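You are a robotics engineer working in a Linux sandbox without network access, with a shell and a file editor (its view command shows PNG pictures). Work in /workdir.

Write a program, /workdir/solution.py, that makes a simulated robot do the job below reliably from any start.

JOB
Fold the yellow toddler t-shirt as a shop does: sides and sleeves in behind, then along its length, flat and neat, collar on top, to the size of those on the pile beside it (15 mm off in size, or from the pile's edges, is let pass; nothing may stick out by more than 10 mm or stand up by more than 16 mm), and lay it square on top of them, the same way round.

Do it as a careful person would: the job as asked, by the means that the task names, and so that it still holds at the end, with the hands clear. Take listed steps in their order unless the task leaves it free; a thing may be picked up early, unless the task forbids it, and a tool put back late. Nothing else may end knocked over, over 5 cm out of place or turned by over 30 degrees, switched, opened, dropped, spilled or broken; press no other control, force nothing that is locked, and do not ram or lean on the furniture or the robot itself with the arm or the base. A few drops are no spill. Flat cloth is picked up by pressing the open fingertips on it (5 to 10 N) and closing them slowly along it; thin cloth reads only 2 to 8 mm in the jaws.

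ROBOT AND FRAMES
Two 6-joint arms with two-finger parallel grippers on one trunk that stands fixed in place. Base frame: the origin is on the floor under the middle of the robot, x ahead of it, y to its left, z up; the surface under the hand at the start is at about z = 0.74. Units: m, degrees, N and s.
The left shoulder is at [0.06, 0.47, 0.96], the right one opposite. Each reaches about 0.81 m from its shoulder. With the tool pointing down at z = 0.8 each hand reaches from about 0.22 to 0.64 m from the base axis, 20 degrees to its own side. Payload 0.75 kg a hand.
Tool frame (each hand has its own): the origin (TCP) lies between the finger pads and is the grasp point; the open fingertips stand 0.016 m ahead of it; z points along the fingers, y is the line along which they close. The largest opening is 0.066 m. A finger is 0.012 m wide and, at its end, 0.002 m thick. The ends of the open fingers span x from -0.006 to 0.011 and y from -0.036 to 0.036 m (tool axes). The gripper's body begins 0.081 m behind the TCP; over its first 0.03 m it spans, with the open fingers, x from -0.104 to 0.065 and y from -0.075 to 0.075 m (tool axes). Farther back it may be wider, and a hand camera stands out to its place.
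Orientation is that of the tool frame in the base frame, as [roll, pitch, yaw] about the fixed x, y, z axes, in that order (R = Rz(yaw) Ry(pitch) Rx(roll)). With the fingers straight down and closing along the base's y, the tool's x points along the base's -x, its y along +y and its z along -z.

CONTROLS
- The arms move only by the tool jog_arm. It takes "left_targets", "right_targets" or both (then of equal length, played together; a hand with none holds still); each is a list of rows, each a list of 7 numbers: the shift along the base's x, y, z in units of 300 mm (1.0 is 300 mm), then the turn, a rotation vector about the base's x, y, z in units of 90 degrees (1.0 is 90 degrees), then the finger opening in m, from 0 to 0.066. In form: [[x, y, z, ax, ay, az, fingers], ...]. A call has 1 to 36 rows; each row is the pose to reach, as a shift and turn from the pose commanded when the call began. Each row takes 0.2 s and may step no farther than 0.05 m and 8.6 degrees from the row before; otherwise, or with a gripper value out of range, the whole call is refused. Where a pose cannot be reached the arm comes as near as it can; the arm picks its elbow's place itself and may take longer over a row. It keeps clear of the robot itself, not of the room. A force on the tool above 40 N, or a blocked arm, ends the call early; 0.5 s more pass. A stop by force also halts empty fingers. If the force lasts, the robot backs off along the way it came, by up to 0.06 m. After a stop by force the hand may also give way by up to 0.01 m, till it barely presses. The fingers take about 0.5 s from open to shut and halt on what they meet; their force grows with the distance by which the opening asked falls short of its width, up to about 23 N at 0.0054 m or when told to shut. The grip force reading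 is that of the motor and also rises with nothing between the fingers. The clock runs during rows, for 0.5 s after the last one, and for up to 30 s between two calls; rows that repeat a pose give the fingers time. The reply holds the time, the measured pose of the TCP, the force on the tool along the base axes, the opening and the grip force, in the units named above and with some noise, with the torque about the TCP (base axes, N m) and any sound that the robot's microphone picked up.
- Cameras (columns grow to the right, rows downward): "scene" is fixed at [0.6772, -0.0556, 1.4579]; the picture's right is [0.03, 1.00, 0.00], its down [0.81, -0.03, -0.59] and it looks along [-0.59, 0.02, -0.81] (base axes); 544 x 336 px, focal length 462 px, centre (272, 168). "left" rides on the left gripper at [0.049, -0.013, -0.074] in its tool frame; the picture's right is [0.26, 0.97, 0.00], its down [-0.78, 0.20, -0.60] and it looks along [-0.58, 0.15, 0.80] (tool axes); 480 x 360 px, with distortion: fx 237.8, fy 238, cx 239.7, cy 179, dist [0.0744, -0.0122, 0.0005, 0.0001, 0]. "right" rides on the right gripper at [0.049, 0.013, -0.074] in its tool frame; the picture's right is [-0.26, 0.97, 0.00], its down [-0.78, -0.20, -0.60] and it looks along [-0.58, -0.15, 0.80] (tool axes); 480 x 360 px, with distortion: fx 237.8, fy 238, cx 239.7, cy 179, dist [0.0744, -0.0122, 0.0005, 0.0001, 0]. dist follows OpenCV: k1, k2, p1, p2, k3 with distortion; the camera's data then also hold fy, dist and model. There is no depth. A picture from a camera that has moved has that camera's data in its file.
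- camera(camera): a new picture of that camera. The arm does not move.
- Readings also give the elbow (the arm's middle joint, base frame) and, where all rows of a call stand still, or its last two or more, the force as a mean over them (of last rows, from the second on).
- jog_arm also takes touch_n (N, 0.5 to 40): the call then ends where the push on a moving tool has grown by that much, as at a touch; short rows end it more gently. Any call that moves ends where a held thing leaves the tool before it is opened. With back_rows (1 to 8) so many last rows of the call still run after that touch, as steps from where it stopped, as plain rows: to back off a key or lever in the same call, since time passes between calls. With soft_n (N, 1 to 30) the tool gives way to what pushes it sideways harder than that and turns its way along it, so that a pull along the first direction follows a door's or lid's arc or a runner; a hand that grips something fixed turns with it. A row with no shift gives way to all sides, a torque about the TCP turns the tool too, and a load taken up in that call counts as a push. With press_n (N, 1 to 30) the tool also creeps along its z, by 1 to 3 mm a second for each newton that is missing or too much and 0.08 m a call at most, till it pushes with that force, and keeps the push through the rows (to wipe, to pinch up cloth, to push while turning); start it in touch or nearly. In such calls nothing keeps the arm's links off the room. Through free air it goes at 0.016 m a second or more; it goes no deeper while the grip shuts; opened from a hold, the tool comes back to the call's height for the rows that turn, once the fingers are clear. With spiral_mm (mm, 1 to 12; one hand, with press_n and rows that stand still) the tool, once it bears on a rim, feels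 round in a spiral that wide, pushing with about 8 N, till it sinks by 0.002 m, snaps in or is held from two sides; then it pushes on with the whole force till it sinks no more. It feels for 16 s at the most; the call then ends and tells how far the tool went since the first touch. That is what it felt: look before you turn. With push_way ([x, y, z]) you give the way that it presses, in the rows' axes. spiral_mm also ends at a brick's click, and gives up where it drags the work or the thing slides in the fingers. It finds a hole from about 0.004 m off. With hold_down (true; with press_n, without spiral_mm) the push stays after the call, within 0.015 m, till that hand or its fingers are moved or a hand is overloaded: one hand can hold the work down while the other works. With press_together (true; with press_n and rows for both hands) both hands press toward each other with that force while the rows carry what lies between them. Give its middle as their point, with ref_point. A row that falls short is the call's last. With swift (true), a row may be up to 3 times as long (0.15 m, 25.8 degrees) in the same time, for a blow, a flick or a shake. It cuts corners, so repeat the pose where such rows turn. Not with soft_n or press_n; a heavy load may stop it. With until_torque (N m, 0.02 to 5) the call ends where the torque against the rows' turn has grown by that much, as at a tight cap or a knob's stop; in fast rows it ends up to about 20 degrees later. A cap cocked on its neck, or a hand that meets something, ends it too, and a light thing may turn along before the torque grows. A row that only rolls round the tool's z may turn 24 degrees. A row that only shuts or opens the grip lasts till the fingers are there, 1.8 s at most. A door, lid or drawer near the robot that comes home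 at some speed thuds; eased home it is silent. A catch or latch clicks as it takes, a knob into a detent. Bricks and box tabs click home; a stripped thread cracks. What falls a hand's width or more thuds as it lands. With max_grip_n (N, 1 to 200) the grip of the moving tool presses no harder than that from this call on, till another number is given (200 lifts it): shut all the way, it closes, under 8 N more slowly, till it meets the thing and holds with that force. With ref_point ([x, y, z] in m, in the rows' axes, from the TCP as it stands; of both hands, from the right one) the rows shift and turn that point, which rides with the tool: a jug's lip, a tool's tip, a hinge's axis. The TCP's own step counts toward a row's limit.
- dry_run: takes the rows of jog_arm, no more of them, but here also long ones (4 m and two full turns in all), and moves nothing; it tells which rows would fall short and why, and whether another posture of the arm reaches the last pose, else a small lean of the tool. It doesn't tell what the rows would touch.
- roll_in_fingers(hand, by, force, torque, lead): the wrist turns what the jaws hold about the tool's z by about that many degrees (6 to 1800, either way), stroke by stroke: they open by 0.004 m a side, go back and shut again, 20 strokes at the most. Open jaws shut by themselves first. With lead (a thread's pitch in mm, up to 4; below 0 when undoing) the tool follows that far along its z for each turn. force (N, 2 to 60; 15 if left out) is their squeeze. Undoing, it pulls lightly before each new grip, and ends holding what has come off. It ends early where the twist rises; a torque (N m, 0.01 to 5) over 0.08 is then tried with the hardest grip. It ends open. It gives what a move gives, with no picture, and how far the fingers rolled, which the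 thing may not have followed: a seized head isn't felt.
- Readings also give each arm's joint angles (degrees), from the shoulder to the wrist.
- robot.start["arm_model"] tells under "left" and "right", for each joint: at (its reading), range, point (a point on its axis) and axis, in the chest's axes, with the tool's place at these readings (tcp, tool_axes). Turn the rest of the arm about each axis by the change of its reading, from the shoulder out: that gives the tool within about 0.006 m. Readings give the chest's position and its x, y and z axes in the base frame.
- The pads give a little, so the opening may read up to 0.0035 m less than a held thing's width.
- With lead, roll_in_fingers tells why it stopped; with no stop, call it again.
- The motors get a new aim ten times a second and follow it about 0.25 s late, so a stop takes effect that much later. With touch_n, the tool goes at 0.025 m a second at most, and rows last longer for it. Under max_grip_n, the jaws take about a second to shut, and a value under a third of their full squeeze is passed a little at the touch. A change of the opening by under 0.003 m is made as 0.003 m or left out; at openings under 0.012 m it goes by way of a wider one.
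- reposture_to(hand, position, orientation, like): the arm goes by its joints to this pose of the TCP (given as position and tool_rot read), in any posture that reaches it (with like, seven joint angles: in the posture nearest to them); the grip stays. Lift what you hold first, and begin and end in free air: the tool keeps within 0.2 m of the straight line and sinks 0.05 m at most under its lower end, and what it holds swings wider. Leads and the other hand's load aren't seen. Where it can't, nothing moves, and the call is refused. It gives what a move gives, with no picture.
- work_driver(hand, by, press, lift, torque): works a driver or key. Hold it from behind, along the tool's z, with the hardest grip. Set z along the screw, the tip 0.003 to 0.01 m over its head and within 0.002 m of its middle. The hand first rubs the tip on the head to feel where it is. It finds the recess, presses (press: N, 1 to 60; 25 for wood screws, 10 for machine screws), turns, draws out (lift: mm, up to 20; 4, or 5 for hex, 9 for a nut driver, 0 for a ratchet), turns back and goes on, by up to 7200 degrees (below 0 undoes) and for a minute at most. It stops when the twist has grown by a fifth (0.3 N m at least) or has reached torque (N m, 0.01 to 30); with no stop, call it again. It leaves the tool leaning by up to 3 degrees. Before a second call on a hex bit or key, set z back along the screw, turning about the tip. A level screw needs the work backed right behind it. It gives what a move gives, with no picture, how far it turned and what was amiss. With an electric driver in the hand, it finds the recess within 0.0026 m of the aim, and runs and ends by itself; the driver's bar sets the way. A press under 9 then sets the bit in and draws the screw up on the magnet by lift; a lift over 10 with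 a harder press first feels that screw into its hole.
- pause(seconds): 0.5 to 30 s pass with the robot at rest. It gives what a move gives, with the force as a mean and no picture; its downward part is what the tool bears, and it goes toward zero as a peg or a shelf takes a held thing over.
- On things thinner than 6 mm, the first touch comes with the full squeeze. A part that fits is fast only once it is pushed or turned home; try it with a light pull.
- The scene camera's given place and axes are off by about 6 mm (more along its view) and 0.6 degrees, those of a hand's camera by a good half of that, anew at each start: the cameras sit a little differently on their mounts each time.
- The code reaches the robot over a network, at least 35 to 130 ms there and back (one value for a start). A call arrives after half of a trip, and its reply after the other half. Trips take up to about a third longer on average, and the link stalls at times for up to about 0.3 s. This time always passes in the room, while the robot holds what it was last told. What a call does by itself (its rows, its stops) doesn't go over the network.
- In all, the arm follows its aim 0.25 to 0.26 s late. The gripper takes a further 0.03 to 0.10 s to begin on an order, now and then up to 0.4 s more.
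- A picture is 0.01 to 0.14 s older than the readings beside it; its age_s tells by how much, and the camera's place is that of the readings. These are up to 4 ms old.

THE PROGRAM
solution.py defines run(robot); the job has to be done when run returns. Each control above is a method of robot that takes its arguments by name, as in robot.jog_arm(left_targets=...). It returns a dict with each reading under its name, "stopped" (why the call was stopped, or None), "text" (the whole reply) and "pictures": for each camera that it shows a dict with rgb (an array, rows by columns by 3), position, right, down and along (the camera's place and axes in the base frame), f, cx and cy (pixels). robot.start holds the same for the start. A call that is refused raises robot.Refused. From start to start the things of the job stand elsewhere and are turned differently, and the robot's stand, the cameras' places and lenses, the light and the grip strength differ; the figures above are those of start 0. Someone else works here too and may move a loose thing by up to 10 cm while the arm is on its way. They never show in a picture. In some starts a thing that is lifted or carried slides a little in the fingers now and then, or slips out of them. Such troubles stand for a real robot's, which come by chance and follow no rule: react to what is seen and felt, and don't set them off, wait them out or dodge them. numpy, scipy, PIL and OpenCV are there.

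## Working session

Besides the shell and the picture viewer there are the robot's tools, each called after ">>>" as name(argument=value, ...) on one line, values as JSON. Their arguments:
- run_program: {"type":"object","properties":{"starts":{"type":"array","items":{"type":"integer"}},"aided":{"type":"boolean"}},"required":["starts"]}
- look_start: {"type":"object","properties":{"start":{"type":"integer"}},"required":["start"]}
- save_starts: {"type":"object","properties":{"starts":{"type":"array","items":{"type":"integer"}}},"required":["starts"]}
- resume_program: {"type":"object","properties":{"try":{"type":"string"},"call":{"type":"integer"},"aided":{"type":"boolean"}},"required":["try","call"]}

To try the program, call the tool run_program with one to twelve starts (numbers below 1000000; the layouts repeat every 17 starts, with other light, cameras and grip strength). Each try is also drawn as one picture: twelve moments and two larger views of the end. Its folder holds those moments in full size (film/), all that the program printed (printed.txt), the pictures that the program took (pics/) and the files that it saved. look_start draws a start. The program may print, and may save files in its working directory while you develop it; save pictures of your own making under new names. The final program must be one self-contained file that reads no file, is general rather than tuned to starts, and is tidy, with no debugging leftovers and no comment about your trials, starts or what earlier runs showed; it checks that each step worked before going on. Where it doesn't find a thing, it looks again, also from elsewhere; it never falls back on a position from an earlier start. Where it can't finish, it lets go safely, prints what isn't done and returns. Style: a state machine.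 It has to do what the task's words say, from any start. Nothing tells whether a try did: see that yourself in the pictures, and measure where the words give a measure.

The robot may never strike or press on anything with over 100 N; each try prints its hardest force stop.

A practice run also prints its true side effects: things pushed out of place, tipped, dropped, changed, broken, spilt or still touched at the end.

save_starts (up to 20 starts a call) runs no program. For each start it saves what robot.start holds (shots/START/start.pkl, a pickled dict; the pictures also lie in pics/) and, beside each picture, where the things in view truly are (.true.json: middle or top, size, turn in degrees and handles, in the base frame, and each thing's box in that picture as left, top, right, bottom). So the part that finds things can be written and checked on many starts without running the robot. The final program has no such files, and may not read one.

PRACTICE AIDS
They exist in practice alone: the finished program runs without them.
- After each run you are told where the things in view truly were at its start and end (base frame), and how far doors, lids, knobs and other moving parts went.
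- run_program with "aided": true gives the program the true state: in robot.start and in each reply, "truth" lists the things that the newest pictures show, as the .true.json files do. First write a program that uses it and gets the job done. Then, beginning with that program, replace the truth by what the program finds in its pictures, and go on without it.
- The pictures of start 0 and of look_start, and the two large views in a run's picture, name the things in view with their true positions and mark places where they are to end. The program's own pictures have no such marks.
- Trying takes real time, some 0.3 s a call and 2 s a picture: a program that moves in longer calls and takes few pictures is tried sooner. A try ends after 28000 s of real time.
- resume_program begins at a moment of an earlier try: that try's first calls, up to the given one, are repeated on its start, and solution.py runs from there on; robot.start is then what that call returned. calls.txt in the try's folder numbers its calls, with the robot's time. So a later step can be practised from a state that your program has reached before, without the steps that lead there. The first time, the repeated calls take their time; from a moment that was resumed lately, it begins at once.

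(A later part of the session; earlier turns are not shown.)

```bash
cd /workdir/dev; cat exp3.py; cat e9.py
```

```text
Nip = namedtuple("Nip", "at out width rot")
STAGE = Frame([0.282, 0.0], 0)
PILE_TOP = TABLE + 0.04
NECK = PATTERN[-1, 0]

def frame_of(p): return Frame(p[:2], math.degrees(p[2]))
def pose_of(F): return [*F.o[:2], math.radians(F.yaw)]
def placed(F, polygon): return polygon @ F.R[:2, :2].T + F.o[:2]
def tilted(yaw, toward, lean): return rotv(np.cross(toward, UP) * math.radians(lean)) @ attitude(yaw)
def yellow_edges(views, z, radius=0.0): return np.concatenate([v.edges(v.yellow_border(), z, radius) for v in views])
def near(edges, at, radius): return edges[np.linalg.norm(edges[:, :2] - at[:2], axis=1) < radius]
def nip(arm, at, out, width, R, scoop=4.0):
    R = rotv(np.cross(UP, out) * math.radians(scoop)) @ R
    return Nip(at, out, width, arm.within_reach(at + out * 0.025, R, R[:, 1]))
def jaws(n, share, z, push=0.0):
    y = n.rot[:, 1] * np.sign(n.rot[:, 1] @ n.out); half = n.width * share / 2
    tip = n.at + y * half; tip[2] = n.at[2] + z + abs(y[2]) * half + 0.006 * abs(n.rot[2, 0])
    return Pose(tip, n.rot, 2 * half, push)
def mm(x): return np.round(1000 * np.asarray(x, float)).astype(int).tolist()

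class Job:
    def __init__(s, robot, c):
        s.g = Rig(robot); s.arms = s.g.arms; s.c = c; s.folds = {"left": (), "right": ()}
    def things(s):
        t = s.g.seen["truth"]; t = t["things"] if isinstance(t, dict) else t
        return {x["name"].split()[1]: x for x in t}
    def check(s, tag, F):
        T = s.g.truth()
        if T: LOG(f"    FIT {tag} neck err {mm((F.at(NECK + 0.002, 0) - T['neck'])[:2])} at {F.o.round(3)} {F.yaw:.1f}")
    def snap(s, cams=HANDS): return [View(s.g.pic(c), s.arms.get(c)) for c in cams]
    def view(s, poses, tag="view"):
        s.g.go(poses, tag=tag, step=0.045, turn=8)
        return s.snap(list(poses))
    def view_from(s, x, y, z, yaw, lean):
        return s.view({h: Pose(np.array([x, a.side * y, z]), attitude(-a.side * yaw, lean), 0.066) for h, a in s.arms.items()})
    def fit_flat(s, V):
        P, sh = fit_shirt(s.groups + [V], s.poses + [rough_shirt(V)[0]], list(s.arms.values()))
        for a in s.arms.values(): a.goal = Pose(*a.where(), a.goal.grip)
        s.groups.append(V); s.poses = list(P); s.F = frame_of(P[-1]); s.check("flat", s.F)
    def survey(s):
        V = [View(p, s.arms.get(c)) for c, p in s.g.robot.start["pictures"].items()]
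        for v in [(0.42, 0.13, 1.10, 0, 0), (0.34, 0.14, 0.95, 25, -10), (0.42, 0.17, 1.02, 75, 5), (0.50, 0.17, 0.95, 35, 15)]:
            V += s.view_from(*v)
        s.groups, s.poses = [], []; s.fit_flat(V); s.size = np.array([0.199, 0.18]); s.drags = 0
        return "stage"
    def stage(s):
        g, F = s.g, s.F
        if s.drags == 2 or (abs(F.o[0] - STAGE.o[0]) < 0.008 and abs(F.at(0.3, 0)[1]) < 0.016 and abs(F.yaw) < 4.5): return "left_hem"
        def at(Fr, z, push=0):
            tips = {h: Fr.at(0.30, a.side * 0.135, z) for h, a in s.arms.items()}
            return {h: Pose(tips[h], a.within_reach(tips[h], attitude(Fr.yaw - a.side * 45)), 0.0, push) for h, a in s.arms.items()}
        N = Frame(STAGE.o - [0, 0.3 * math.sin(math.radians(-0.1 * F.yaw)), 0], -0.1 * F.yaw); s.drags += 1
        g.go(at(F, 0.03), hold=1, learn=1, tag="hover", step=0.045)
        g.go(at(F, 0.004), at(F, 0.004, 2), at(N, 0.004, 2), at(N, 0.004, 2), at(N, 0.004), at(N, 0.012), at(N, 0.04), step=0.012, tag="drag")
        s.fit_flat(s.view_from(0.55, 0.15, 0.95, 20, 10) + s.view_from(0.36, 0.14, 1.0, 0, -5))
        return "stage"
    def outline(s): return joined(half_outline(*s.folds["left"]), half_outline(*s.folds["right"]))
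    def pinch(s, nips, polygon, edge=(0.743, 0.0), hover=0.04, tag="pinch", force=8, tries=3, depth=0.002, search=0.04, aside={}, keep=None):
        g = s.g; nips = dict(nips); done = {}; base = dict(nips)
        P = lambda f, z, push=0: {h: jaws(n, f, z, push) for h, n in nips.items()}
        for attempt in range(tries):
            for look in range(2):
                g.go({**P(1, hover + 0.03 * (look == 0)), **aside}, {**P(1, hover), **aside}, hold=1, learn=1, tag=tag + " hover", step=0.045, turn=8); far = 0
                for h, n in nips.items():
                    E = near(yellow_edges(s.snap([h]), *edge), n.at, 0.1); shape = polygon - base[h].at[:2]
                    if keep: E = keep(E)
                    p, good = fit_outline(E, lambda: shape, [*n.at[:2], 0], [0.02, 0.02, 0.12 if search > 0.03 else 0.03], search)
                    LOG(f"    NEAR {tag} {h} {mm(p[:2] - base[h].at[:2])} {math.degrees(p[2]):.1f} {len(good)}/{len(E)} span {np.linalg.eigvalsh(good[:, 2:].T @ good[:, 2:]).round()}")
                    if len(good) >= 20:
                        far = max(far, np.linalg.norm(p[:2] - n.at[:2])); nips[h] = n._replace(at=np.r_[p[:2], n.at[2]] - 0.004 * attempt * n.out)
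                if far < 0.045: break
            g.go(P(1, hover * 0.8), P(1, 0.014), P(1, depth), P(1, depth, 2), step=0.015, hold=1, tag=tag + " press")
            for h in nips:
                a = s.arms[h]; give = float(a.fk(a.q)[2][2] ** 2 @ a.GIVE)
                a.bias[2] += np.clip((a.force[2] - force) * give, -0.007, 0.006)
            g.play({h: [jaws(n, f, depth, 2) for f in [1, 1, *np.linspace(1, 0, 9)[1:], 0, 0]] for h, n in nips.items()}, tag=tag + " shut"); s.snap(list(nips))
            LOG("    PINCH " + tag + " " + str({h: s.arms[h].opening for h in nips}))
            for h in list(nips):
                s.arms[h].bias[2] = 0
                if s.arms[h].opening > 0.0008: done[h] = nips.pop(h)
            if not nips: break
            g.go({h: g.now(h, UP * 0.03, push=0, grip=0.02) for h in nips}, tag="again"); aside = {}
        return {**nips, **done}
    def swing(s, ends, height=0.8, n=18, **kw):
        paths = {}
        for h, end in ends.items():
            a = s.g.now(h, push=0); r = np.linalg.norm((end.tip - a.tip)[:2]) / 2; paths[h] = []
            for t in np.linspace(0, 1, n + 1)[1:]:
                tip = a.tip + (end.tip - a.tip) * (1 - math.cos(math.pi * t)) / 2 + UP * height * r * math.sin(math.pi * t)
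                paths[h].append(Pose(tip, s.arms[h].within_reach(tip, blend(a, end, t).rot), 0.0))
        s.g.play(paths, learn=0.7, **kw)
    def let_go(s, hands, ahead, opening, sweep, rise=0.0, tag="off", shift=0.0):
        g = s.g; d = ahead * sweep + UP * rise; first = ahead * shift
        g.go({h: g.now(h, first, grip=opening) for h in hands}, n=2, tag="open")
        g.go({h: g.now(h, d - first) for h in hands}, {h: g.now(h, d - first + UP * 0.06) for h in hands}, step=0.03, n=3, tag=tag)
    def hem(s, h):
        F, a, c = s.F, s.arms[h], s.c; V = a.side * F.R[:, 1]; other = HANDS[a.side > 0]; gather = c["hg"]
        u, v = 0.017, PATTERN[1, 1] - gather
        aside = {other: Pose(np.array([0.33, -a.side * 0.19, 1.0]), attitude(0, -5), 0.066)}
        s.pinch({h: nip(a, F.at(u, a.side * v), V, gather + 0.016, attitude(F.yaw))}, placed(F, s.outline()), tag="hem", aside=aside, search=0.024)
        s.swing({h: Pose(F.at(u + c["du"], a.side * (s.size[1] + 0.016 - v), 0.016), attitude(F.yaw), 0.0)}, n=12, tag="arc"); s.snap([other]); s.g.truth()
        s.let_go([h], -V, 0.018, c["hs"], c.get("hr", 0.0)); s.snap([other]); s.g.truth()
    def sleeve(s, h):
        F, a, c = s.F, s.arms[h], s.c; U, V = F.R[:, 0], a.side * F.R[:, 1]; other = HANDS[a.side > 0]
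        u, v = 0.292, PATTERN[4, 1] - c["sg"]; d = -0.025 * U
        s.pinch({h: nip(a, F.at(u, a.side * v) + d, V, c["sg"] + 0.013, attitude(F.yaw))}, placed(F, s.outline()) + d[:2], tag="sleeve")
        s.swing({h: Pose(F.at(u, a.side * (s.size[1] + 0.022 - v), 0.02 if a.side > 0 else 0.028), attitude(F.yaw), 0.0)}, tag="arc"); s.snap([other]); s.g.truth()
        s.let_go([h], -V, c["so"], c["ss"], 0.004); s.folds[h] = (s.size[1] / 2,) * 2
    def left_hem(s): s.hem("left"); return "left_sleeve"
    def left_sleeve(s):
        s.sleeve("left")
        V = s.view({"left": Pose(np.array([0.54, 0.03, 0.98]), attitude(0, 0), 0.066)}, "half") + s.snap(["right"]); E = yellow_edges(V, 0.744, 0.003)
        p, good = fit_outline(E, lambda a, b: joined(half_outline(a, b), PATTERN), [*pose_of(s.F), *s.folds["left"]], [0.03, 0.03, 0.1, 0.015, 0.015], 0.024)
        LOG(f"    HALF moved {mm(p[:2] - s.F.o[:2])} {math.degrees(p[2]) - s.F.yaw:.1f} folds {mm(p[3:])} {len(good)}/{len(E)}")
        s.F = frame_of(p); s.folds["left"] = tuple(p[3:]); s.check("half", s.F); s.g.save("half")
        s.g.go({"left": Pose(np.array([0.42, 0.19, 1.0]), attitude(0, 0), 0.066)}, step=0.045, tag="clear")
        return "right_hem"
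    def right_hem(s): s.hem("right"); return "right_sleeve"
    def right_sleeve(s):
        s.sleeve("right"); s.g.go({"right": Pose(np.array([0.50, -0.12, 0.92]), attitude(0, 0), 0.066)}, step=0.045, tag="clear")
        return "length"
    def pair(s, F, u, half, z, grip, lean=0.0, tilt=16):
        U, W = F.R[:, 0], F.R[:, 1]
        return {h: Pose(F.at(u, a.side * half, z), rotv(np.cross(U, UP) * math.radians(lean)) @ tilted(F.yaw + a.side * 90, -a.side * W, tilt), grip) for h, a in s.arms.items()}
    def length(s):
        g, c = s.g, s.c
        V = s.view(s.pair(s.F, 0.17, 0.11, 0.21, 0.066), "strip"); E = yellow_edges(V, 0.746, 0.005)
        p, good = fit_outline(E, strip_outline, [*pose_of(s.F), *s.folds["left"], *s.folds["right"], 0], [0.03, 0.03, 0.1, 0.015, 0.015, 0.015, 0.015, 0.005], 0.024)
        LOG(f"    STRIP moved {mm(p[:2] - s.F.o[:2])} {math.degrees(p[2]) - s.F.yaw:.1f} folds {mm(p[3:])} {len(good)}/{len(E)}")
        F = frame_of(p); s.check("strip", F); g.save("strip"); U, W = F.R[:, 0], F.R[:, 1]; polygon = strip_outline(*p[3:]); gather = c["lg"]
        edge = {"left": p[3], "right": p[5]}; R = s.pair(F, 0, 0, 0, 0)
        nips = s.pinch({h: nip(a, F.at(p[7] + gather, a.side * (edge[h] - c["lv"])), -U, gather + 0.014, R[h].rot, c["ls"]) for h, a in s.arms.items()},
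                       placed(F, polygon), edge=(0.746, 0.005), hover=0.045, tag="length", force=7, search=0.016)
        g.save("hem"); T0 = g.truth(); half = (nips["left"].at - nips["right"].at) @ W / 2; grip_u = p[7] + gather
        mid = (nips["left"].at + nips["right"].at) / 2; C = Frame(mid, F.yaw); back = c["back"]
        g.go(*[s.pair(C, u, half, z, 0.0) for u, z in [(0, 0.03), (-0.5 * back, 0.08), (-back, 0.125), (0.01 - back, 0.16), (0.08 - back, 0.172), (0.16 - back, 0.155)]], step=0.028, learn=0.5, tag="pull")
        at = F.at(NECK - 0.045 - back, 0); E = near(yellow_edges(s.snap(), 0.746, 0.005), at, 0.14); shape = polygon - [NECK, 0]
        q, good = fit_outline(E, lambda: shape, [*at[:2], p[2]], [0.03, 0.02, 0.05], 0.04)
        LOG(f"    COLLAR {mm(q[:2] - at[:2])} {math.degrees(q[2] - p[2]):.1f} {len(good)}/{len(E)} held {[a.opening for a in s.arms.values()]}")
        F = frame_of(q); F = Frame(F.at(-NECK, 0), F.yaw); s.check("collar", F); g.pic("scene")
        F = Frame(F.at(0, (p[4] - p[6]) / 2), F.yaw); U = F.R[:, 0]; end = LENGTH - c["short"] - grip_u; z = c["lz"]
        g.go(s.pair(F, end - 0.055, half, 0.125, 0.0), s.pair(F, end - 0.02, half, 0.08, 0.0, c["ll"] / 2), s.pair(F, end, half, z, 0.0, c["ll"]), step=0.022, hold=1, learn=0.8, tag="over"); s.snap(); g.truth()
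        s.let_go(HANDS, U, c["lo"], c["lsw"], 0.004)
        V = s.view(s.pair(F, 0.29, 0.10, 0.17, 0.066), "pack"); g.pic("scene"); g.truth()
        M = Frame(F.at(LENGTH - s.size[0] / 2, 0), F.yaw)
        def corners(E):
            u, v = ((E[:, :2] - M.o[:2]) @ M.R[:2, :2]).T
            return E[(u > -0.05) | (abs(v) > 0.06)]
        E = corners(yellow_edges(V, 0.753, 0.010)); s.corners = corners
        p, good = fit_outline(E, pack_outline, [*pose_of(M), *s.size], [0.01, 0.01, 0.05, 0.015, 0.01])
        LOG(f"    PACK {mm(p[:2] - M.o[:2])} {math.degrees(p[2]) - M.yaw:.1f} size {mm(p[3:])} at {p[:2].round(3)} {len(good)}/{len(E)}")
        s.pack, s.pack_size, s.collar = frame_of(p), p[3:], F; g.save("pack")
        return "pile"
    def over_pile(s, P): return Pose(P.at(0.0, 0.035, 0.19), tilted(P.yaw - 90, P.R[:, 1], 8), 0.066)
    def pile(s):
        g = s.g
        g.go({"left": Pose(np.array([0.40, 0.25, 0.90]), attitude(0, 0), 0.066), "right": Pose(np.array([0.40, -0.33, 1.05]), attitude(-90, -5), 0.066)}, step=0.045, turn=8, tag="pile0")
        V = s.snap(["right"]); middle, area = patch_middle(V, "blue", PILE_TOP - 0.01); B = s.things()["blue"]
        for k in range(2):
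            E = np.concatenate([v.edges(v.blue_border(), PILE_TOP - 0.009, 0.008) for v in V]); p, good = fit_pack(E, middle); s.P = frame_of(p); s.P.o[2] = PILE_TOP
            LOG(f"    PILE err {mm(p[:2] - B['centre'][:2])} {s.P.yaw - B['yaw'] - 90:.1f} size {mm(p[3:])} {len(good)}/{len(E)} {B['centre']} {B['yaw'] + 90}")
            s.T = Frame(B["centre"], B["yaw"] + 90); s.T.o[2] = PILE_TOP
            if np.linalg.norm(s.T.o - s.P.o) > 0.015 or abs(s.T.yaw - s.P.yaw) > 4: s.P = s.T
            if k == 0: V = s.view({"right": s.over_pile(s.P)}, "pile1")
        return "pick"
    def pick(s):
        g, c, a = s.g, s.c, s.arms["right"]; F = s.pack; U = F.R[:, 0]; L = s.pack_size[0]; inner = c["inner"]
        g.go({"right": Pose(F.at(-L / 2, -0.1, 0.15), attitude(F.yaw + 20), 0.066)}, step=0.045, turn=8, tag="back")
        n = s.pinch({"right": nip(a, F.at(inner - L / 2, 0), -U, inner + 0.018, attitude(F.yaw + 90), c["es"])}, placed(F, pack_outline(*s.pack_size)),
                    edge=(0.753, 0.01), hover=0.06, tag="edge", depth=0.005, force=6, search=0.0, keep=s.corners)["right"]
        g.pic("scene"); g.truth(); g.save("edge")
        s.hang = (s.collar.at(LENGTH, 0) - n.at) @ U; LOG(f"    HANG {s.hang:.3f}")
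        b = g.now("right", push=0); R = attitude(F.yaw + 90)
        g.go(*[{"right": Pose(b.tip + U * u + UP * z, blend(b, b._replace(rot=R), t).rot, 0.0)} for u, z, t in [(0, 0.06, 0), (0.02, 0.13, 0.4), (0.06, 0.19, 0.8), (0.07, 0.235, 1)]], step=0.03, tag="lift")
        s.snap(["left"]); g.truth()
        return "lay"
    def result(s, tag):
        T = s.g.truth(); loc = lambda q: mm((np.array(q) - s.T.o) @ s.T.R); B = s.things().get("blue", {})
        if T: LOG(f"    RESULT {tag} top {mm(T['top_z'] - 0.78)} c {loc(T['centre'])} box {[loc(q) for q in T['corners']]} neck {loc(T['neck'])} own {[loc(q) for q in T['own_corners']]} blue {B.get('centre')} {B.get('yaw')}")
    def inspect(s, tag, sides=True):
        g, P = s.g, s.P
        s.view({"right": s.over_pile(P)}, tag + " top"); s.result(tag)
        if sides:
            side = Pose(P.at(0.02, 0.19, 0.0), attitude(P.yaw - 90, 25), 0.066)
            g.go({"right": side._replace(tip=side.tip + UP * 0.10)}, {"right": side}, step=0.045, turn=8, tag=tag + " side"); g.pic("right")
            g.go({"right": g.now("right", UP * 0.10)}, step=0.045, tag="up")
    def lay(s):
        g, c, P = s.g, s.c, s.P; D = P.R[:, 0]; hang = s.hang; end = s.size[0] / 2 - hang + c["slack"]
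        way = [(0.10 + c["drag"], hang + 0.035, 0), (0.10 + c["drag"], hang - 0.005, 0)] + [(end + u, z, t) for u, z, t in c["way"]]
        way[2:] = [(u, min(z, hang - 0.015), t) for u, z, t in way[2:]]
        path = lambda lean: [Pose(P.at(u, 0, z), tilted(P.yaw - 90, D, lean * t), 0.0) for u, z, t in way]
        g.go({"right": Pose((g.now("right").tip + path(0)[0].tip) / 2 + UP * 0.01, attitude(0), 0.0)}, {"right": path(0)[0]}, turn=7, hold=2, learn=0.7, tag="carry"); g.pic("scene"); g.truth()
        for lean in range(c["lean"], -31, -10):
            last = path(lean)[-1]
            if g.can_reach("right", path(lean)[1:] + [last._replace(tip=last.tip - D * max(0.012, c["sw"]))]): break
        LOG(f"    LEAN {lean} held {s.arms['right'].opening}"); g.save("carry")
        g.go(*[{"right": p} for p in path(lean)[1:]], step=0.018, hold=1, learn=0.7, tag="lay"); g.pic("scene"); g.pic("right"); s.result("held")
        s.let_go(["right"], -D, c["eo"], max(0.012, c["sw"]), c.get("er", 0.004), shift=0.012)
        s.inspect("laid"); g.save("laid")
        return "pat"
    def pat(s):
        g, c, P = s.g, s.c, s.P; path = []
        at = lambda u, v, z, yaw=-90, grip=0.066, push=0: {"right": Pose(P.at(u, v, z), tilted(P.yaw + yaw, P.R[:, 0], -10 * (P.at(u, v)[0] < 0.27)), grip, push)}
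        if c["pat"] == "poke":
            g.go(at(-0.04, 0.06, 0.06), hold=1, learn=1, step=0.045, turn=8, tag="pat hover")
            for u, v in [(-0.045, 0.062), (-0.045, 0), (-0.045, -0.062), (0.03, -0.03), (0.03, 0.03)]: path += [at(u, v, 0.055), at(u, v, 0.012), at(u, v, 0.012), at(u, v, 0.055)]
            g.go(*path, step=0.03, tag="pat")
        if c["pat"] == "stroke":
            g.go(at(-0.045, 0.0, 0.06), hold=1, learn=1, step=0.045, turn=8, tag="pat hover")
            for v in (1, -1): path += [at(-0.045, 0, 0.055), at(-0.045, 0, 0.026), at(-0.045, 0.10 * v, 0.026), at(-0.045, 0.10 * v, 0.055)]
            g.go(*path, step=0.025, tag="pat")
        if c["pat"] == "back":
            g.go(at(0.0, 0.0, 0.06, 0), hold=1, learn=1, step=0.045, turn=8, tag="pat hover"); far = max(-0.10, (0.235 - P.o[0]) / P.R[0, 0])
            for v in (0.04, -0.04): path += [at(0.0, v, 0.055, 0), at(0.0, v, 0.027, 0), at(far, v, 0.027, 0), at(far, v, 0.055, 0)]
            g.go(*path, step=0.025, tag="pat")
        s.inspect("patted"); g.save("patted")
        g.go(at(0, 0, 0.06), hold=1, learn=1, step=0.045, turn=8, tag="nudge hover"); z = c["nz"]
        g.go(at(0, 0, z), hold=1, step=0.02, tag="nudge press")
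        g.go(at(0.0, 0.015, z, -84), at(0.0, 0.015, z, -84), at(0.0, 0.015, 0.06, -84), step=0.006, turn=2, tag="nudge")
        s.inspect("nudged", False); g.save("end")
        return None
ARC = [(0.14, 0.15, 0), (0.095, 0.11, 0.4), (0.055, 0.06, 0.8), (0.025, 0.028, 1), (0, 0.02, 1)]
LOW = [(0.16, 0.13, 0), (0.11, 0.08, 0.5), (0.07, 0.04, 1), (0.04, 0.025, 1), (0, 0.02, 1)]
HIGH = [(0.12, 0.155, 0), (0.055, 0.12, 0.4), (0.02, 0.075, 0.8), (0.004, 0.04, 1), (0, 0.02, 1)]
BASE = dict(hg=0.023, du=0.0, hs=0.035, sg=0.025, so=0.02, ss=0.025, lg=0.022, lv=0.022, ls=6, back=0.045, short=0.02, lz=0.04, ll=0, lo=0.024, lsw=0.025,
            inner=0.028, es=4, slack=0.006, drag=0.02, way=ARC, lean=0, eo=0.035, sw=0.03, pat="poke", nz=0.010)
VARIANTS = [
    dict(),
    dict(inner=0.022, way=HIGH, pat="stroke", lg=0.017, ss=0.0, so=0.04),
    dict(inner=0.036, lean=20, pat="back", lsw=0.0, lo=0.045, du=0.006),
    dict(inner=0.022, way=LOW, sw=0.0, lz=0.032, hs=0.0, nz=0.006),
    dict(inner=0.028, way=HIGH, lean=30, drag=0.05, pat="stroke", ls=10, sg=0.021),
    dict(inner=0.028, way=LOW, lean=20, drag=0.05, pat="back", lg=0.017, lsw=0.0, lo=0.045, du=0.006, nz=0.014),
    dict(inner=0.036, way=HIGH, drag=0.05, sw=0.04, ll=-15, ss=0.0, so=0.04, hg=0.02),
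    dict(inner=0.018, es=8, sw=0.0, eo=0.05, pat="stroke", lg=0.028, lv=0.018, nz=0.006),
    dict(inner=0.044, lean=30, way=LOW, sw=0.04, pat="back", lv=0.028, ll=-15, sg=0.021, hs=0.0),
    dict(inner=0.022, lean=30, drag=0.0, lz=0.032, lg=0.017, ls=10, hg=0.02, nz=0.014),
    dict(inner=0.028, es=12, way=HIGH, sw=0.0, eo=0.05, pat="stroke", lsw=0.0, lo=0.045, lz=0.032, du=0.006),
    dict(inner=0.036, es=12, way=ARC, drag=0.05, pat="back", ll=-15, lsw=0.035, ss=0.035, nz=0.006),
]
def run(robot):
    c = dict(BASE, **VARIANTS[(start_no() // 17) % 12]); LOG(str(VARIANTS[(start_no() // 17) % 12]))
    job = Job(robot, c); state = "survey"
    try:
        while state: state = getattr(job, state)()
    finally: job.g.save("last")
```

```bash
cd /workdir/dev; cat see2.py
```

```text
import scipy.ndimage as ndi

# Half outline of a flat toddler t-shirt (along from the hem, across from the middle), m.
PATTERN = np.array([[0, 0], [0, 150.3], [233, 150.4], [217, 188], [298.5, 239.4], [311, 225.7], [350, 155.4], [389.4, 61.8],
                    [400.5, 50.3], [389.3, 27.7], [385.7, 0]]) / 1000
# Half outline of a shirt folded as in a shop, in shares of its length and width.
FOLDED = np.array([[-0.5, 0], [-0.487, 0.29], [-0.455, 0.445], [-0.395, 0.48], [0.335, 0.5], [0.4, 0.43], [0.447, 0.315],
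                   [0.5, 0.265], [0.47, 0.15], [0.46, 0]])
LENGTH = PATTERN[:, 0].max()
OUTLINE = np.vstack([PATTERN, PATTERN[-2:0:-1] * [1, -1]])


def off_outline(points, polygon):
    """Signed distance of points from a polygon (outside > 0) and the outward normals there."""
    sides = np.roll(polygon, -1, 0) - polygon
    d = points[:, None] - polygon
    r = d - np.clip((d * sides).sum(-1) / (sides * sides).sum(-1), 0, 1)[..., None] * sides
    length = np.linalg.norm(r, axis=-1)
    k, i = length.argmin(1), np.arange(len(points))
    normal = (sides[:, ::-1] * [-1, 1] / np.linalg.norm(sides, axis=1)[:, None])[k]
    return length[i, k] * np.sign((r[i, k] * normal).sum(1)), normal


class View:
    """One picture, its colour masks and the pose of its camera."""

    def __init__(self, picture, arm=None):
        self.arm = arm
        self.K = np.array([[picture["f"], 0, picture["cx"]], [0, picture.get("fy", picture["f"]), picture["cy"]], [0, 0, 1.0]])
        self.dist = np.array(picture.get("dist", np.zeros(5)), float)
        self.given = (np.array(picture["position"], float),
                      Rot.from_matrix(np.array([picture["right"], picture["down"], picture["along"]]).T).as_matrix())
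        self.c, self.R = self.given
        self.nudge = np.zeros(6)
        self.raw = picture["rgb"]
        if arm is not None:
            p, tool, J, _ = arm.fk(arm.q)
            self.chain = np.zeros((6, 12))
            self.chain[:3, :6] = J[:3] + np.cross(J[3:].T, self.c - p).T
            self.chain[3:, :6] = J[3:]
            self.chain[:3, 6:9] = self.chain[3:, 9:] = tool
            self.q, self.opening = arm.q.copy(), arm.opening
        self.place()
        rgb = cv2.GaussianBlur(picture["rgb"].astype(np.float32), (0, 0), 0.7)
        top, low = rgb.max(2), rgb.min(2)
        pale = (low > 0.62 * top) & (top > 0.6 * np.percentile(top, 97))
        white = np.median(rgb[pale], 0) if pale.sum() > 500 else np.full(3, np.percentile(top, 97) * 0.9)
        self.rgb = rgb = rgb / white
        r, g, b = rgb[..., 0], rgb[..., 1], rgb[..., 2]
        self.yellow = tidy((g - b > 0.22 * r) & (g > 0.60 * r) & (g < r) & (r > 0.45), 200)
        self.blue = tidy((b > 1.3 * r) & (b > 1.05 * g) & (b > 0.2), 200)
        self.dark = (rgb.max(2) < 0.55) & ~self.blue & ~self.yellow

    def place(self):
        """Update the camera pose from the arm's calibration."""
        c, R = self.given
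        if self.arm is not None:
            p0, R0 = self.arm.fk(self.q)[:2]
            p1, R1 = self.arm.fk(self.q + self.arm.offsets)[:2]
            c = p1 + R1 @ (R0.T @ (c - p0) + self.arm.mount[:3])
            R = R1 @ rotv(self.arm.mount[3:]) @ R0.T @ R
        self.c, self.R = c + self.nudge[:3], rotv(self.nudge[3:]) @ R

    def rays(self, pixels):
        if not len(pixels):
            return np.zeros((0, 3))
        flat = cv2.undistortPointsIter(pixels.reshape(-1, 1, 2).astype(float), self.K, self.dist, None, None, (3, 20, 1e-8))
        return np.c_[flat.reshape(-1, 2), np.ones(len(pixels))]

    def hit(self, rays, z):
        d = rays @ self.R.T
        return self.c + d * ((z - self.c[2]) / np.minimum(d[:, 2], -1e-3))[:, None]

    def pixels(self, points):
        return self.project((points - self.c) @ self.R)

    def project(self, q):
        flat = q[..., :2] / np.maximum(q[..., 2:], 1e-3)
        r2 = np.minimum((flat * flat).sum(-1, keepdims=True), 4)
        return flat * (1 + self.dist[0] * r2 + self.dist[1] * r2 * r2) * self.K[[0, 1], [0, 1]] + self.K[:2, 2]

    def sample(self, image, points):
        uv = self.pixels(points).astype(np.float32)
        return cv2.remap(image.astype(np.float32), uv[..., 0], uv[..., 1], cv2.INTER_LINEAR)

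    def border(self, mask, tone):
        """Rays through the border of a mask where the table lies beyond it, and rays a pixel farther along it."""
        contours = cv2.findContours(mask.astype(np.uint8), cv2.RETR_EXTERNAL, cv2.CHAIN_APPROX_NONE)[0]
        if not contours:
            return np.zeros((2, 0, 3))
        at = np.concatenate([c[::2, 0] for c in contours])
        gy, gx = np.gradient(cv2.GaussianBlur(mask.astype(np.float32), (0, 0), 2))
        out = -np.c_[gx[at[:, 1], at[:, 0]], gy[at[:, 1], at[:, 0]]]
        out /= np.linalg.norm(out, axis=1)[:, None] + 1e-9
        line = (at[:, None] + np.arange(-4, 5.1, 0.5)[None, :, None] * out[:, None]).astype(np.float32)
        profile = cv2.remap(tone, line[..., 0], line[..., 1], cv2.INTER_LINEAR)
        inner, outer = profile[:, :3].mean(1)[:, None], profile[:, -3:].mean(1)[:, None]
        shift = 0.5 * np.clip((profile - outer) / np.maximum(inner - outer, 1e-3), 0, 1).sum(1) - 4.25
        beyond = cv2.remap(self.rgb, line[:, -4:, 0], line[:, -4:, 1], cv2.INTER_LINEAR)
        good = ((beyond.min(2) > 0.5) & (beyond.min(2) > 0.75 * beyond.max(2))).all(1)
        good &= (line.min(1) > 1).all(1) & (line.max(1) < np.array(mask.shape[::-1]) - 2).all(1)
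        edge, along = (at + shift[:, None] * out)[good], out[good, ::-1] * [-1, 1]
        return np.array([self.rays(edge), self.rays(edge + along)])

    def fingertips(self):
        """Pairs of a fingertip's corner and the ray on which it shows, both in the tool frame."""
        found, (c, R) = [], self.arm.camera
        for side in (-1, 1):
            corner = np.array([0.0076, side * (self.opening / 2 + 0.0011), 0.0181])
            at, behind = self.project((np.array([corner, corner + [0, side * 0.002, -0.004]]) - c) @ R)
            origin = at.astype(int) - [38, 48]
            patch = self.rgb[origin[1]:origin[1] + 76, origin[0]:origin[0] + 76].max(2)
            dark = patch < 0.55 * np.percentile(patch, 70)
            blobs, count = ndi.label(ndi.binary_opening(dark))
            if count == 1 and 0.02 < dark.mean() < 0.45:
                pixels = np.argwhere(dark & ndi.binary_dilation(blobs > 0, iterations=3))[:, ::-1]
                ahead = pixels @ unit(at - behind)
                found.append((corner, unit(R @ self.rays(origin + pixels[ahead > ahead.max() - 1.5].mean(0)[None])[0])))
        return found

    def yellow_border(self):
        return self.border(self.yellow, self.rgb[..., 1] - self.rgb[..., 2])

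    def blue_border(self):
        return self.border(self.blue, -self.rgb[..., 0])

    def edges(self, border, z, radius=0.0):
        """Rows of x, y and the outward normal along an edge that is rounded about the height z."""
        points, ahead = self.hit(border[0], z), self.hit(border[1], z)
        normal = (ahead - points)[:, 1::-1] * [-1, 1]
        normal /= np.linalg.norm(normal, axis=1)[:, None] + 1e-12
        slant = ((points - self.c)[:, :2] * normal).sum(1) / (self.c[2] - z)
        rows = np.c_[points[:, :2] - normal * radius * (np.hypot(1, slant) - 1)[:, None], normal]
        return rows[np.linalg.norm(points - self.c, axis=1) < 3 * (self.c[2] - z)]


def tidy(mask, least):
    labels, count = ndi.label(ndi.binary_opening(mask))
    keep = np.bincount(labels.ravel(), minlength=count + 1) >= least
    keep[0] = False
    return keep[labels]


def rough_shirt(views):
    """Pose (x, y, yaw) at which the pattern best covers the yellow in the views."""
    cell, xs, ys = 0.01, np.arange(-0.1, 1.1, 0.01), np.arange(-0.8, 0.8, 0.01)
    grid = np.stack(np.broadcast_arrays(xs[:, None], ys[None], TABLE), -1)
    votes = sum(v.sample(np.where(v.yellow, 1.0, np.where(v.dark, 0.0, -1.0)), grid) for v in views)
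    votes = np.clip(votes, -1.5, 1.5).astype(np.float32)
    best = (-np.inf, None)
    for yaw in np.radians(np.arange(-180, 180, 4)):
        shape = (OUTLINE - [0.2, 0]) @ plane(yaw).T
        stamp = np.zeros((65, 65), np.float32)
        cv2.fillPoly(stamp, [np.round((shape[:, ::-1] / cell + 32) * 8).astype(np.int32)], 1, shift=3)
        _, score, _, (j, i) = cv2.minMaxLoc(cv2.matchTemplate(votes, stamp, cv2.TM_CCORR))
        if score > best[0]:
            best = (score, np.r_[np.array([xs[i + 32], ys[j + 32]]) - plane(yaw) @ [0.2, 0], yaw], score / stamp.sum())
    return best[1], best[2]


def plane(yaw):
    return np.array([[math.cos(yaw), -math.sin(yaw)], [math.sin(yaw), math.cos(yaw)]])


ARM_SPREAD = np.r_[np.radians([1.0, 0.6, 0.6, 3.0, 1.5, 2.0]), [0.003] * 3, np.radians([0.3] * 3)]
HAND_SPREAD = np.r_[[0.001] * 3, np.radians([0.15] * 3)]
SCENE_SPREAD = np.r_[[0.008] * 3, np.radians([0.7] * 3)]


def fit_shirt(groups, poses, arms=()):
    """Fit the pattern to the yellow borders. Each group of views has its own shirt pose; the given
    arms are calibrated along the way. Returns the poses and, per group, each view's share of good points."""
    views = [(k, v, v.yellow_border()[0, ::2]) for k, group in enumerate(groups) for v in group]
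    tips = [(v.arm, *tip) for _, v, _ in views if v.arm in arms and v.opening > 0.02 for tip in v.fingertips()]
    poses = np.array(poses, float)
    first_arm = poses.size
    first_view = first_arm + 12 * len(arms)
    size = first_view + 6 * len(views)
    spread = np.concatenate([np.full(first_arm, 1.0)] + [ARM_SPREAD] * len(arms) + [SCENE_SPREAD if v.arm is None else HAND_SPREAD for _, v, _ in views])
    for width in (0.03, 0.03, 0.02, 0.015, 0.01, 0.007, 0.005, 0.003, 0.002, 0.002, 0.002, 0.002):
        now = np.concatenate([np.zeros(first_arm)] + [np.r_[a.offsets, a.mount] for a in arms] + [v.nudge for _, v, _ in views])
        H, g, shares = np.diag(spread ** -2), -now / spread ** 2, []
        for n, (k, view, rays) in enumerate(views):
            view.place()
            P = view.hit(rays, TABLE + 0.003)
            turn, arm_of = plane(poses[k, 2]), P[:, :2] - poses[k, :2]
            miss, normal = off_outline(arm_of @ turn, OUTLINE)
            normal, d = normal @ turn.T, P - view.c
            m = np.c_[normal, -(normal * d[:, :2]).sum(1) / d[:, 2]]
            twist = np.c_[m, np.cross(d, m)]
            J = np.zeros((len(P), size))
            J[:, 3 * k:3 * k + 3] = np.c_[-normal, normal[:, 0] * arm_of[:, 1] - normal[:, 1] * arm_of[:, 0]]
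            J[:, first_view + 6 * n:][:, :6] = twist
            if view.arm in arms:
                J[:, first_arm + 12 * arms.index(view.arm):][:, :12] = twist @ view.chain
            noise = 0.0015 + np.linalg.norm(d, axis=1) * np.linalg.norm(m, axis=1) / view.K[0, 0]
            weight = (noise ** 2 + width ** 2) ** -1 * (1 + (miss / (1.5 * width)) ** 2) ** -2
            H += J.T @ (J * weight[:, None])
            g -= J.T @ (miss * weight)
            near = np.abs(miss) < 0.1
            shares.append((k, (np.abs(miss) < 0.004).sum(), near.sum()))
        for arm, corner, ray in tips:
            ray, d = rotv(arm.mount[3:]) @ ray, corner - arm.camera[0] - arm.mount[:3]
            across = np.eye(3) - np.outer(ray, ray)
            miss = across @ d
            J = np.c_[across, np.cross(np.eye(3), d).T]
            weight = 0.001 ** -2 * (1 + miss @ miss / (0.7 * width) ** 2) ** -2
            k = first_arm + 12 * arms.index(arm) + 6
            H[k:k + 6, k:k + 6] += weight * J.T @ J
            g[k:k + 6] += weight * J.T @ miss
        step = np.linalg.solve(H, g)
        poses += step[:first_arm].reshape(-1, 3)
        for n, arm in enumerate(arms):
            arm.offsets = arm.offsets + step[first_arm + 12 * n:][:6]
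            arm.mount = arm.mount + step[first_arm + 12 * n + 6:][:6]
        for n, (_, view, _) in enumerate(views):
            view.nudge = view.nudge + step[first_view + 6 * n:][:6]
    for _, view, _ in views:
        view.place()
    return poses, shares


def match(edges, polygon, pose):
    """How far each edge point lies outside the polygon at that pose, and whether it faces the same way."""
    turn = plane(pose[2])
    miss, normal = off_outline((edges[:, :2] - pose[:2]) @ turn, polygon)
    return miss, (normal * (edges[:, 2:] @ turn)).sum(1) > 0.7


def fit_outline(edges, shape, guess, slack, search=0.0):
    """Fit x, y, yaw and the sizes of shape(*sizes) to edge points, after a search of shifts up to the given one.
    Returns them with the edge points that agree."""
    guess, slack = np.array(guess, float), np.array(slack, float)
    p = guess.copy()
    if len(edges) < 10:
        return p, edges[:0]
    if search:
        few, polygon = edges[::1 + len(edges) // 80], shape(*p[3:])
        steps = np.arange(-round(search / 0.008), round(search / 0.008) + 1) * 0.008
        shifts = np.stack(np.meshgrid(steps, steps, [0], [0], [0])[:4], -1).reshape(-1, 4)
        miss, same = match((few - shifts[:, None]).reshape(-1, 4), polygon, p)
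        score = (same * np.exp(-(miss / 0.007) ** 2)).reshape(len(shifts), -1).mean(1)
        p[:2] += shifts[np.argmax(score - 0.05 * (shifts ** 2).sum(1) / search ** 2), :2]
    for width in (0.015, 0.012, 0.008, 0.006, 0.004, 0.004, 0.003):
        miss, same = match(edges, shape(*p[3:]), p)
        J = np.array([match(edges, shape(*q[3:]), q)[0] - miss for q in p + 1e-5 * np.eye(len(p))]).T.clip(-2e-5, 2e-5) / 1e-5
        weight = same * (1 + (miss / width) ** 2) ** -2 / (0.004 ** 2 + width ** 2)
        p -= np.linalg.solve(J.T @ (J * weight[:, None]) + np.diag(slack ** -2), J.T @ (miss * weight) + (p - guess) / slack ** 2)
    miss, same = match(edges, shape(*p[3:]), p)
    return p, edges[same & (abs(miss) < 0.004)]


def half_outline(hem=None, top=None):
    """One side of the shirt: flat, or folded in along a line at these distances from the middle."""
    if hem is None:
        return PATTERN
    shoulder = np.interp(top, PATTERN[7:5:-1, 1], PATTERN[7:5:-1, 0])
    return np.vstack([[[0, 0], [0, hem], [shoulder, top]], PATTERN[7:]])


def joined(left, right):
    return np.vstack([left, right[-2:0:-1] * [1, -1]])


def strip_outline(left_hem, left_top, right_hem, right_top, short=0.0):
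    """The shirt with both sides in, less a length at its lower end; the origin stays at the hem."""
    polygon = joined(half_outline(left_hem, left_top), half_outline(right_hem, right_top))
    polygon[polygon[:, 0] == 0, 0] = short
    return polygon


def pack_outline(length, width):
    """A folded shirt about its middle, the collar ahead."""
    return joined(FOLDED, FOLDED) * [length, width]


def patch_middle(views, colour, z):
    """Middle and area of the largest patch of a colour, seen as lying at the height z."""
    xs, ys = np.arange(0.0, 1.0, 0.005), np.arange(-0.9, 0.9, 0.005)
    grid = np.stack(np.broadcast_arrays(xs[:, None], ys[None], z), -1)
    votes = sum(v.sample(np.where(getattr(v, colour), 1.0, np.where(v.dark, 0.0, -0.9)), grid)
                * (np.linalg.norm(grid - v.c, axis=-1) < 2.5 * (v.c[2] - z)) for v in views)
    labels, count = ndi.label(votes > 0)
    if not count:
        return None, 0.0
    patch = labels == 1 + np.bincount(labels.ravel())[1:].argmax()
    return grid[patch].mean(0)[:2], patch.sum() * 0.005 ** 2


def fit_pack(edges, middle, size=(0.195, 0.176)):
    """Fit a folded shirt that may be turned any way: x, y, yaw, length, width, and the edge points that agree."""
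    edges = edges[np.linalg.norm(edges[:, :2] - middle, axis=1) < 0.18]
    yaw = np.angle(((edges[:, 2] + 1j * edges[:, 3]) ** 4).sum()) / 4
    fits = [fit_outline(edges, pack_outline, [*middle, yaw + k * math.pi / 2, *size], [0.05, 0.05, 0.2, 0.01, 0.01]) for k in (0, 1, -1, 2)]
    scores = [np.exp(-(match(good, pack_outline(*p[3:]), p)[0] / 0.002) ** 2).sum() for p, good in fits]
    LOG(f"    turns {np.round(scores)}")
    return fits[np.argmax(scores)]
```

```bash
cd /workdir/dev; cat lib2.py see2.py exp3.py e9.py > ../solution.py; python3 -c "
for s in [613,631,649,667,685,703,721,739,757,775,793,811]: print(s, s%17, (s//17)%12)"
```

```text
613 1 0
631 2 1
649 3 2
667 4 3
685 5 4
703 6 5
721 7 6
739 8 7
757 9 8
775 10 9
793 11 10
811 12 11
```

>>> run_program(starts=[613,631,649,667,685,703,721,739,757,775,793,811], aided=true)

```text
start 613: the program ran to its end; ended at 165 s after 125 calls; force stops 0; side effects: none; picture: runs/013_start613/film.png
truly, at the start (base frame, m): yellow toddler t-shirt middle [0.439, -0.004, 0.742], its own corners (two of the hem, then the upper outer ends) [[0.238, -0.16, 0.742], [0.23, 0.141, 0.742], [0.533, 0.229, 0.743], [0.546, -0.231, 0.743]], the middle of its top edge [0.619, 0.001, 0.742], 100% lying open; folded blue t-shirt middle [0.45, -0.418, 0.77], turned -73.0 degrees; folded green t-shirt middle [0.457, -0.419, 0.75], turned -76.0 degrees
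truly, at the end (base frame, m): yellow toddler t-shirt middle [0.467, -0.405, 0.795], its own corners (two of the hem, then the upper outer ends) [[0.546, -0.321, 0.762], [0.558, -0.46, 0.791], [0.49, -0.353, 0.8], [0.496, -0.449, 0.796]], the middle of its top edge [0.549, -0.386, 0.771], 27% lying open; folded blue t-shirt middle [0.45, -0.418, 0.77], turned -73.0 degrees; folded green t-shirt middle [0.457, -0.419, 0.75], turned -76.0 degrees

start 631: the program ran to its end; ended at 158 s after 124 calls; force stops 0; side effects: none; picture: runs/013_start631/film.png
truly, at the start (base frame, m): yellow toddler t-shirt middle [0.39, -0.081, 0.742], its own corners (two of the hem, then the upper outer ends) [[0.179, -0.224, 0.742], [0.191, 0.077, 0.742], [0.5, 0.145, 0.743], [0.482, -0.315, 0.743]], the middle of its top edge [0.57, -0.088, 0.742], 100% lying open; folded blue t-shirt middle [0.399, -0.503, 0.77], turned -109.0 degrees; folded green t-shirt middle [0.399, -0.512, 0.75], turned -112.0 degrees
truly, at the end (base frame, m): yellow toddler t-shirt middle [0.426, -0.474, 0.796], its own corners (two of the hem, then the upper outer ends) [[0.529, -0.468, 0.768], [0.469, -0.573, 0.784], [0.482, -0.467, 0.809], [0.475, -0.501, 0.793]], the middle of its top edge [0.505, -0.511, 0.812], 27% lying open; folded blue t-shirt middle [0.399, -0.503, 0.77], turned -109.0 degrees

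start 649: the program ran to its end; ended at 159 s after 124 calls; force stops 0; side effects: none; picture: runs/013_start649/film.png
truly, at the start (base frame, m): yellow toddler t-shirt middle [0.436, 0.039, 0.742], its own corners (two of the hem, then the upper outer ends) [[0.209, -0.076, 0.742], [0.258, 0.221, 0.742], [0.573, 0.25, 0.743], [0.498, -0.204, 0.743]], the middle of its top edge [0.613, 0.01, 0.742], 100% lying open; folded blue t-shirt middle [0.5, -0.384, 0.77], turned -70.0 degrees; folded green t-shirt middle [0.508, -0.385, 0.75], turned -73.0 degrees
truly, at the end (base frame, m): yellow toddler t-shirt middle [0.517, -0.366, 0.798], its own corners (two of the hem, then the upper outer ends) [[0.583, -0.29, 0.763], [0.559, -0.396, 0.782], [0.546, -0.305, 0.801], [0.567, -0.389, 0.797]], the middle of its top edge [0.597, -0.346, 0.775], 25% lying open; folded blue t-shirt middle [0.5, -0.384, 0.77], turned -70.0 degrees; folded green t-shirt middle [0.508, -0.385, 0.75], turned -73.0 degrees

start 667: the program ran to its end; ended at 159 s after 125 calls; force stops 0; side effects: none; picture: runs/013_start667/film.png
truly, at the start (base frame, m): yellow toddler t-shirt middle [0.423, -0.011, 0.742], its own corners (two of the hem, then the upper outer ends) [[0.243, -0.191, 0.742], [0.198, 0.107, 0.742], [0.488, 0.231, 0.743], [0.557, -0.224, 0.743]], the middle of its top edge [0.601, 0.016, 0.742], 100% lying open; folded blue t-shirt middle [0.375, -0.401, 0.77], turned -79.0 degrees
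truly, at the end (base frame, m): yellow toddler t-shirt middle [0.399, -0.382, 0.795], its own corners (two of the hem, then the upper outer ends) [[0.437, -0.296, 0.758], [0.415, -0.428, 0.784], [0.473, -0.36, 0.782], [0.473, -0.365, 0.775]], the middle of its top edge [0.484, -0.405, 0.782], 26% lying open; folded blue t-shirt middle [0.375, -0.401, 0.77], turned -79.0 degrees; folded green t-shirt middle [0.382, -0.403, 0.75], turned -82.0 degrees

start 685: the program ran to its end; ended at 161 s after 124 calls; force stops 0; side effects: none; picture: runs/013_start685/film.png
truly, at the start (base frame, m): yellow toddler t-shirt middle [0.424, -0.089, 0.742], its own corners (two of the hem, then the upper outer ends) [[0.198, -0.207, 0.742], [0.244, 0.091, 0.742], [0.558, 0.124, 0.743], [0.489, -0.332, 0.743]], the middle of its top edge [0.602, -0.116, 0.742], 100% lying open; folded blue t-shirt middle [0.434, -0.456, 0.77], turned -96.0 degrees; folded green t-shirt middle [0.438, -0.463, 0.75], turned -98.0 degrees
truly, at the end (base frame, m): yellow toddler t-shirt middle [0.443, -0.457, 0.792], its own corners (two of the hem, then the upper outer ends) [[0.538, -0.388, 0.783], [0.504, -0.565, 0.761], [0.484, -0.42, 0.801], [0.466, -0.496, 0.786]], the middle of its top edge [0.54, -0.456, 0.77], 32% lying open; folded blue t-shirt middle [0.434, -0.456, 0.77], turned -96.0 degrees

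start 703: the program ran to its end; ended at 166 s after 123 calls; force stops 0; side effects: none; picture: runs/013_start703/film.png
truly, at the start (base frame, m): yellow toddler t-shirt middle [0.458, 0.035, 0.742], its own corners (two of the hem, then the upper outer ends) [[0.218, -0.048, 0.742], [0.308, 0.239, 0.743], [0.624, 0.224, 0.743], [0.487, -0.215, 0.743]], the middle of its top edge [0.631, -0.019, 0.742], 100% lying open; folded blue t-shirt middle [0.516, -0.366, 0.77], turned -107.0 degrees; folded green t-shirt middle [0.516, -0.375, 0.75], turned -110.0 degrees
truly, at the end (base frame, m): yellow toddler t-shirt middle [0.53, -0.368, 0.795], its own corners (two of the hem, then the upper outer ends) [[0.624, -0.367, 0.784], [0.598, -0.47, 0.769], [0.59, -0.354, 0.803], [0.549, -0.399, 0.785]], the middle of its top edge [0.609, -0.386, 0.787], 27% lying open; folded blue t-shirt middle [0.516, -0.366, 0.77], turned -107.0 degrees; folded green t-shirt middle [0.516, -0.375, 0.75], turned -110.0 degrees

start 721: the program ran to its end; ended at 177 s after 125 calls; force stops 0; side effects: none; picture: runs/013_start721/film.png
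truly, at the start (base frame, m): yellow toddler t-shirt middle [0.411, 0.018, 0.742], its own corners (two of the hem, then the upper outer ends) [[0.202, -0.127, 0.742], [0.21, 0.174, 0.742], [0.518, 0.245, 0.743], [0.506, -0.215, 0.743]], the middle of its top edge [0.591, 0.013, 0.742], 100% lying open; folded blue t-shirt middle [0.337, -0.364, 0.77], turned -73.0 degrees; folded green t-shirt middle [0.345, -0.364, 0.75], turned -75.0 degrees
truly, at the end (base frame, m): yellow toddler t-shirt middle [0.345, -0.348, 0.794], its own corners (two of the hem, then the upper outer ends) [[0.423, -0.267, 0.761], [0.448, -0.411, 0.79], [0.359, -0.297, 0.81], [0.375, -0.359, 0.786]], the middle of its top edge [0.431, -0.313, 0.777], 27% lying open; folded blue t-shirt middle [0.337, -0.364, 0.77], turned -73.0 degrees; folded green t-shirt middle [0.345, -0.364, 0.75], turned -75.0 degrees

start 739: the program ran to its end; ended at 180 s after 132 calls; force stops 0; side effects: none; picture: runs/013_start739/film.png
truly, at the start (base frame, m): yellow toddler t-shirt middle [0.421, 0.048, 0.742], its own corners (two of the hem, then the upper outer ends) [[0.266, -0.153, 0.742], [0.182, 0.136, 0.743], [0.453, 0.298, 0.743], [0.582, -0.145, 0.743]], the middle of its top edge [0.594, 0.099, 0.742], 100% lying open; folded blue t-shirt middle [0.298, -0.39, 0.77], turned -118.0 degrees; folded green t-shirt middle [0.295, -0.398, 0.75], turned -121.0 degrees
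truly, at the end (base frame, m): yellow toddler t-shirt middle [0.298, -0.409, 0.792], its own corners (two of the hem, then the upper outer ends) [[0.413, -0.367, 0.764], [0.331, -0.503, 0.773], [0.333, -0.387, 0.798], [0.306, -0.455, 0.792]], the middle of its top edge [0.385, -0.45, 0.779], 32% lying open; folded blue t-shirt middle [0.298, -0.39, 0.77], turned -118.0 degrees; folded green t-shirt middle [0.295, -0.398, 0.75], turned -121.0 degrees

start 757: the program ran to its end; ended at 162 s after 124 calls; force stops 0; side effects: none; picture: runs/013_start757/film.png
truly, at the start (base frame, m): yellow toddler t-shirt middle [0.445, 0.024, 0.742], its own corners (two of the hem, then the upper outer ends) [[0.23, -0.113, 0.742], [0.251, 0.188, 0.742], [0.561, 0.246, 0.743], [0.53, -0.213, 0.743]], the middle of its top edge [0.624, 0.011, 0.742], 100% lying open; folded blue t-shirt middle [0.484, -0.399, 0.77], turned -100.0 degrees; folded green t-shirt middle [0.488, -0.406, 0.75], turned -102.0 degrees
truly, at the end (base frame, m): yellow toddler t-shirt middle [0.473, -0.378, 0.792], its own corners (two of the hem, then the upper outer ends) [[0.594, -0.336, 0.782], [0.554, -0.428, 0.794], [0.495, -0.334, 0.792], [0.491, -0.419, 0.787]], the middle of its top edge [0.563, -0.365, 0.792], 29% lying open; folded blue t-shirt middle [0.484, -0.399, 0.77], turned -100.0 degrees; folded green t-shirt middle [0.488, -0.406, 0.75], turned -102.0 degrees

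start 775: the program ran to its end; ended at 170 s after 125 calls; force stops 0; side effects: none; picture: runs/013_start775/film.png
truly, at the start (base frame, m): yellow toddler t-shirt middle [0.464, -0.062, 0.742], its own corners (two of the hem, then the upper outer ends) [[0.266, -0.222, 0.742], [0.252, 0.079, 0.742], [0.554, 0.173, 0.743], [0.576, -0.287, 0.743]], the middle of its top edge [0.644, -0.053, 0.742], 100% lying open; folded blue t-shirt middle [0.456, -0.434, 0.77], turned -112.0 degrees; folded green t-shirt middle [0.455, -0.443, 0.75], turned -114.0 degrees
truly, at the end (base frame, m): yellow toddler t-shirt middle [0.5, -0.439, 0.793], its own corners (two of the hem, then the upper outer ends) [[0.513, -0.402, 0.788], [0.521, -0.469, 0.782], [0.563, -0.462, 0.761], [0.564, -0.439, 0.777]], the middle of its top edge [0.585, -0.457, 0.742], 28% lying open; folded blue t-shirt middle [0.456, -0.434, 0.77], turned -112.0 degrees; folded green t-shirt middle [0.455, -0.443, 0.75], turned -114.0 degrees

start 793: the program ran to its end; ended at 163 s after 124 calls; force stops 0; side effects: none; picture: runs/013_start793/film.png
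truly, at the start (base frame, m): yellow toddler t-shirt middle [0.486, -0.068, 0.742], its own corners (two of the hem, then the upper outer ends) [[0.288, -0.227, 0.742], [0.274, 0.074, 0.743], [0.577, 0.167, 0.743], [0.597, -0.293, 0.743]], the middle of its top edge [0.666, -0.06, 0.742], 100% lying open; folded blue t-shirt middle [0.48, -0.498, 0.77], turned -118.0 degrees; folded green t-shirt middle [0.478, -0.506, 0.75], turned -120.0 degrees
truly, at the end (base frame, m): yellow toddler t-shirt middle [0.514, -0.469, 0.794], its own corners (two of the hem, then the upper outer ends) [[0.578, -0.482, 0.788], [0.511, -0.569, 0.787], [0.579, -0.494, 0.793], [0.539, -0.519, 0.785]], the middle of its top edge [0.555, -0.546, 0.785], 27% lying open; folded blue t-shirt middle [0.48, -0.498, 0.77], turned -118.0 degrees; folded green t-shirt middle [0.478, -0.506, 0.75], turned -120.0 degrees

start 811: the program ran to its end; ended at 166 s after 124 calls; force stops 0; side effects: none; picture: runs/013_start811/film.png
truly, at the start (base frame, m): yellow toddler t-shirt middle [0.461, 0.031, 0.742], its own corners (two of the hem, then the upper outer ends) [[0.254, -0.117, 0.742], [0.258, 0.184, 0.742], [0.565, 0.26, 0.743], [0.559, -0.201, 0.743]], the middle of its top edge [0.641, 0.029, 0.742], 100% lying open; folded blue t-shirt middle [0.379, -0.396, 0.77], turned -117.0 degrees; folded green t-shirt middle [0.376, -0.405, 0.75], turned -120.0 degrees
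truly, at the end (base frame, m): yellow toddler t-shirt middle [0.412, -0.397, 0.794], its own corners (two of the hem, then the upper outer ends) [[0.494, -0.389, 0.761], [0.447, -0.505, 0.771], [0.485, -0.397, 0.796], [0.502, -0.404, 0.767]], the middle of its top edge [0.481, -0.442, 0.782], 27% lying open; folded blue t-shirt middle [0.379, -0.396, 0.77], turned -117.0 degrees
```

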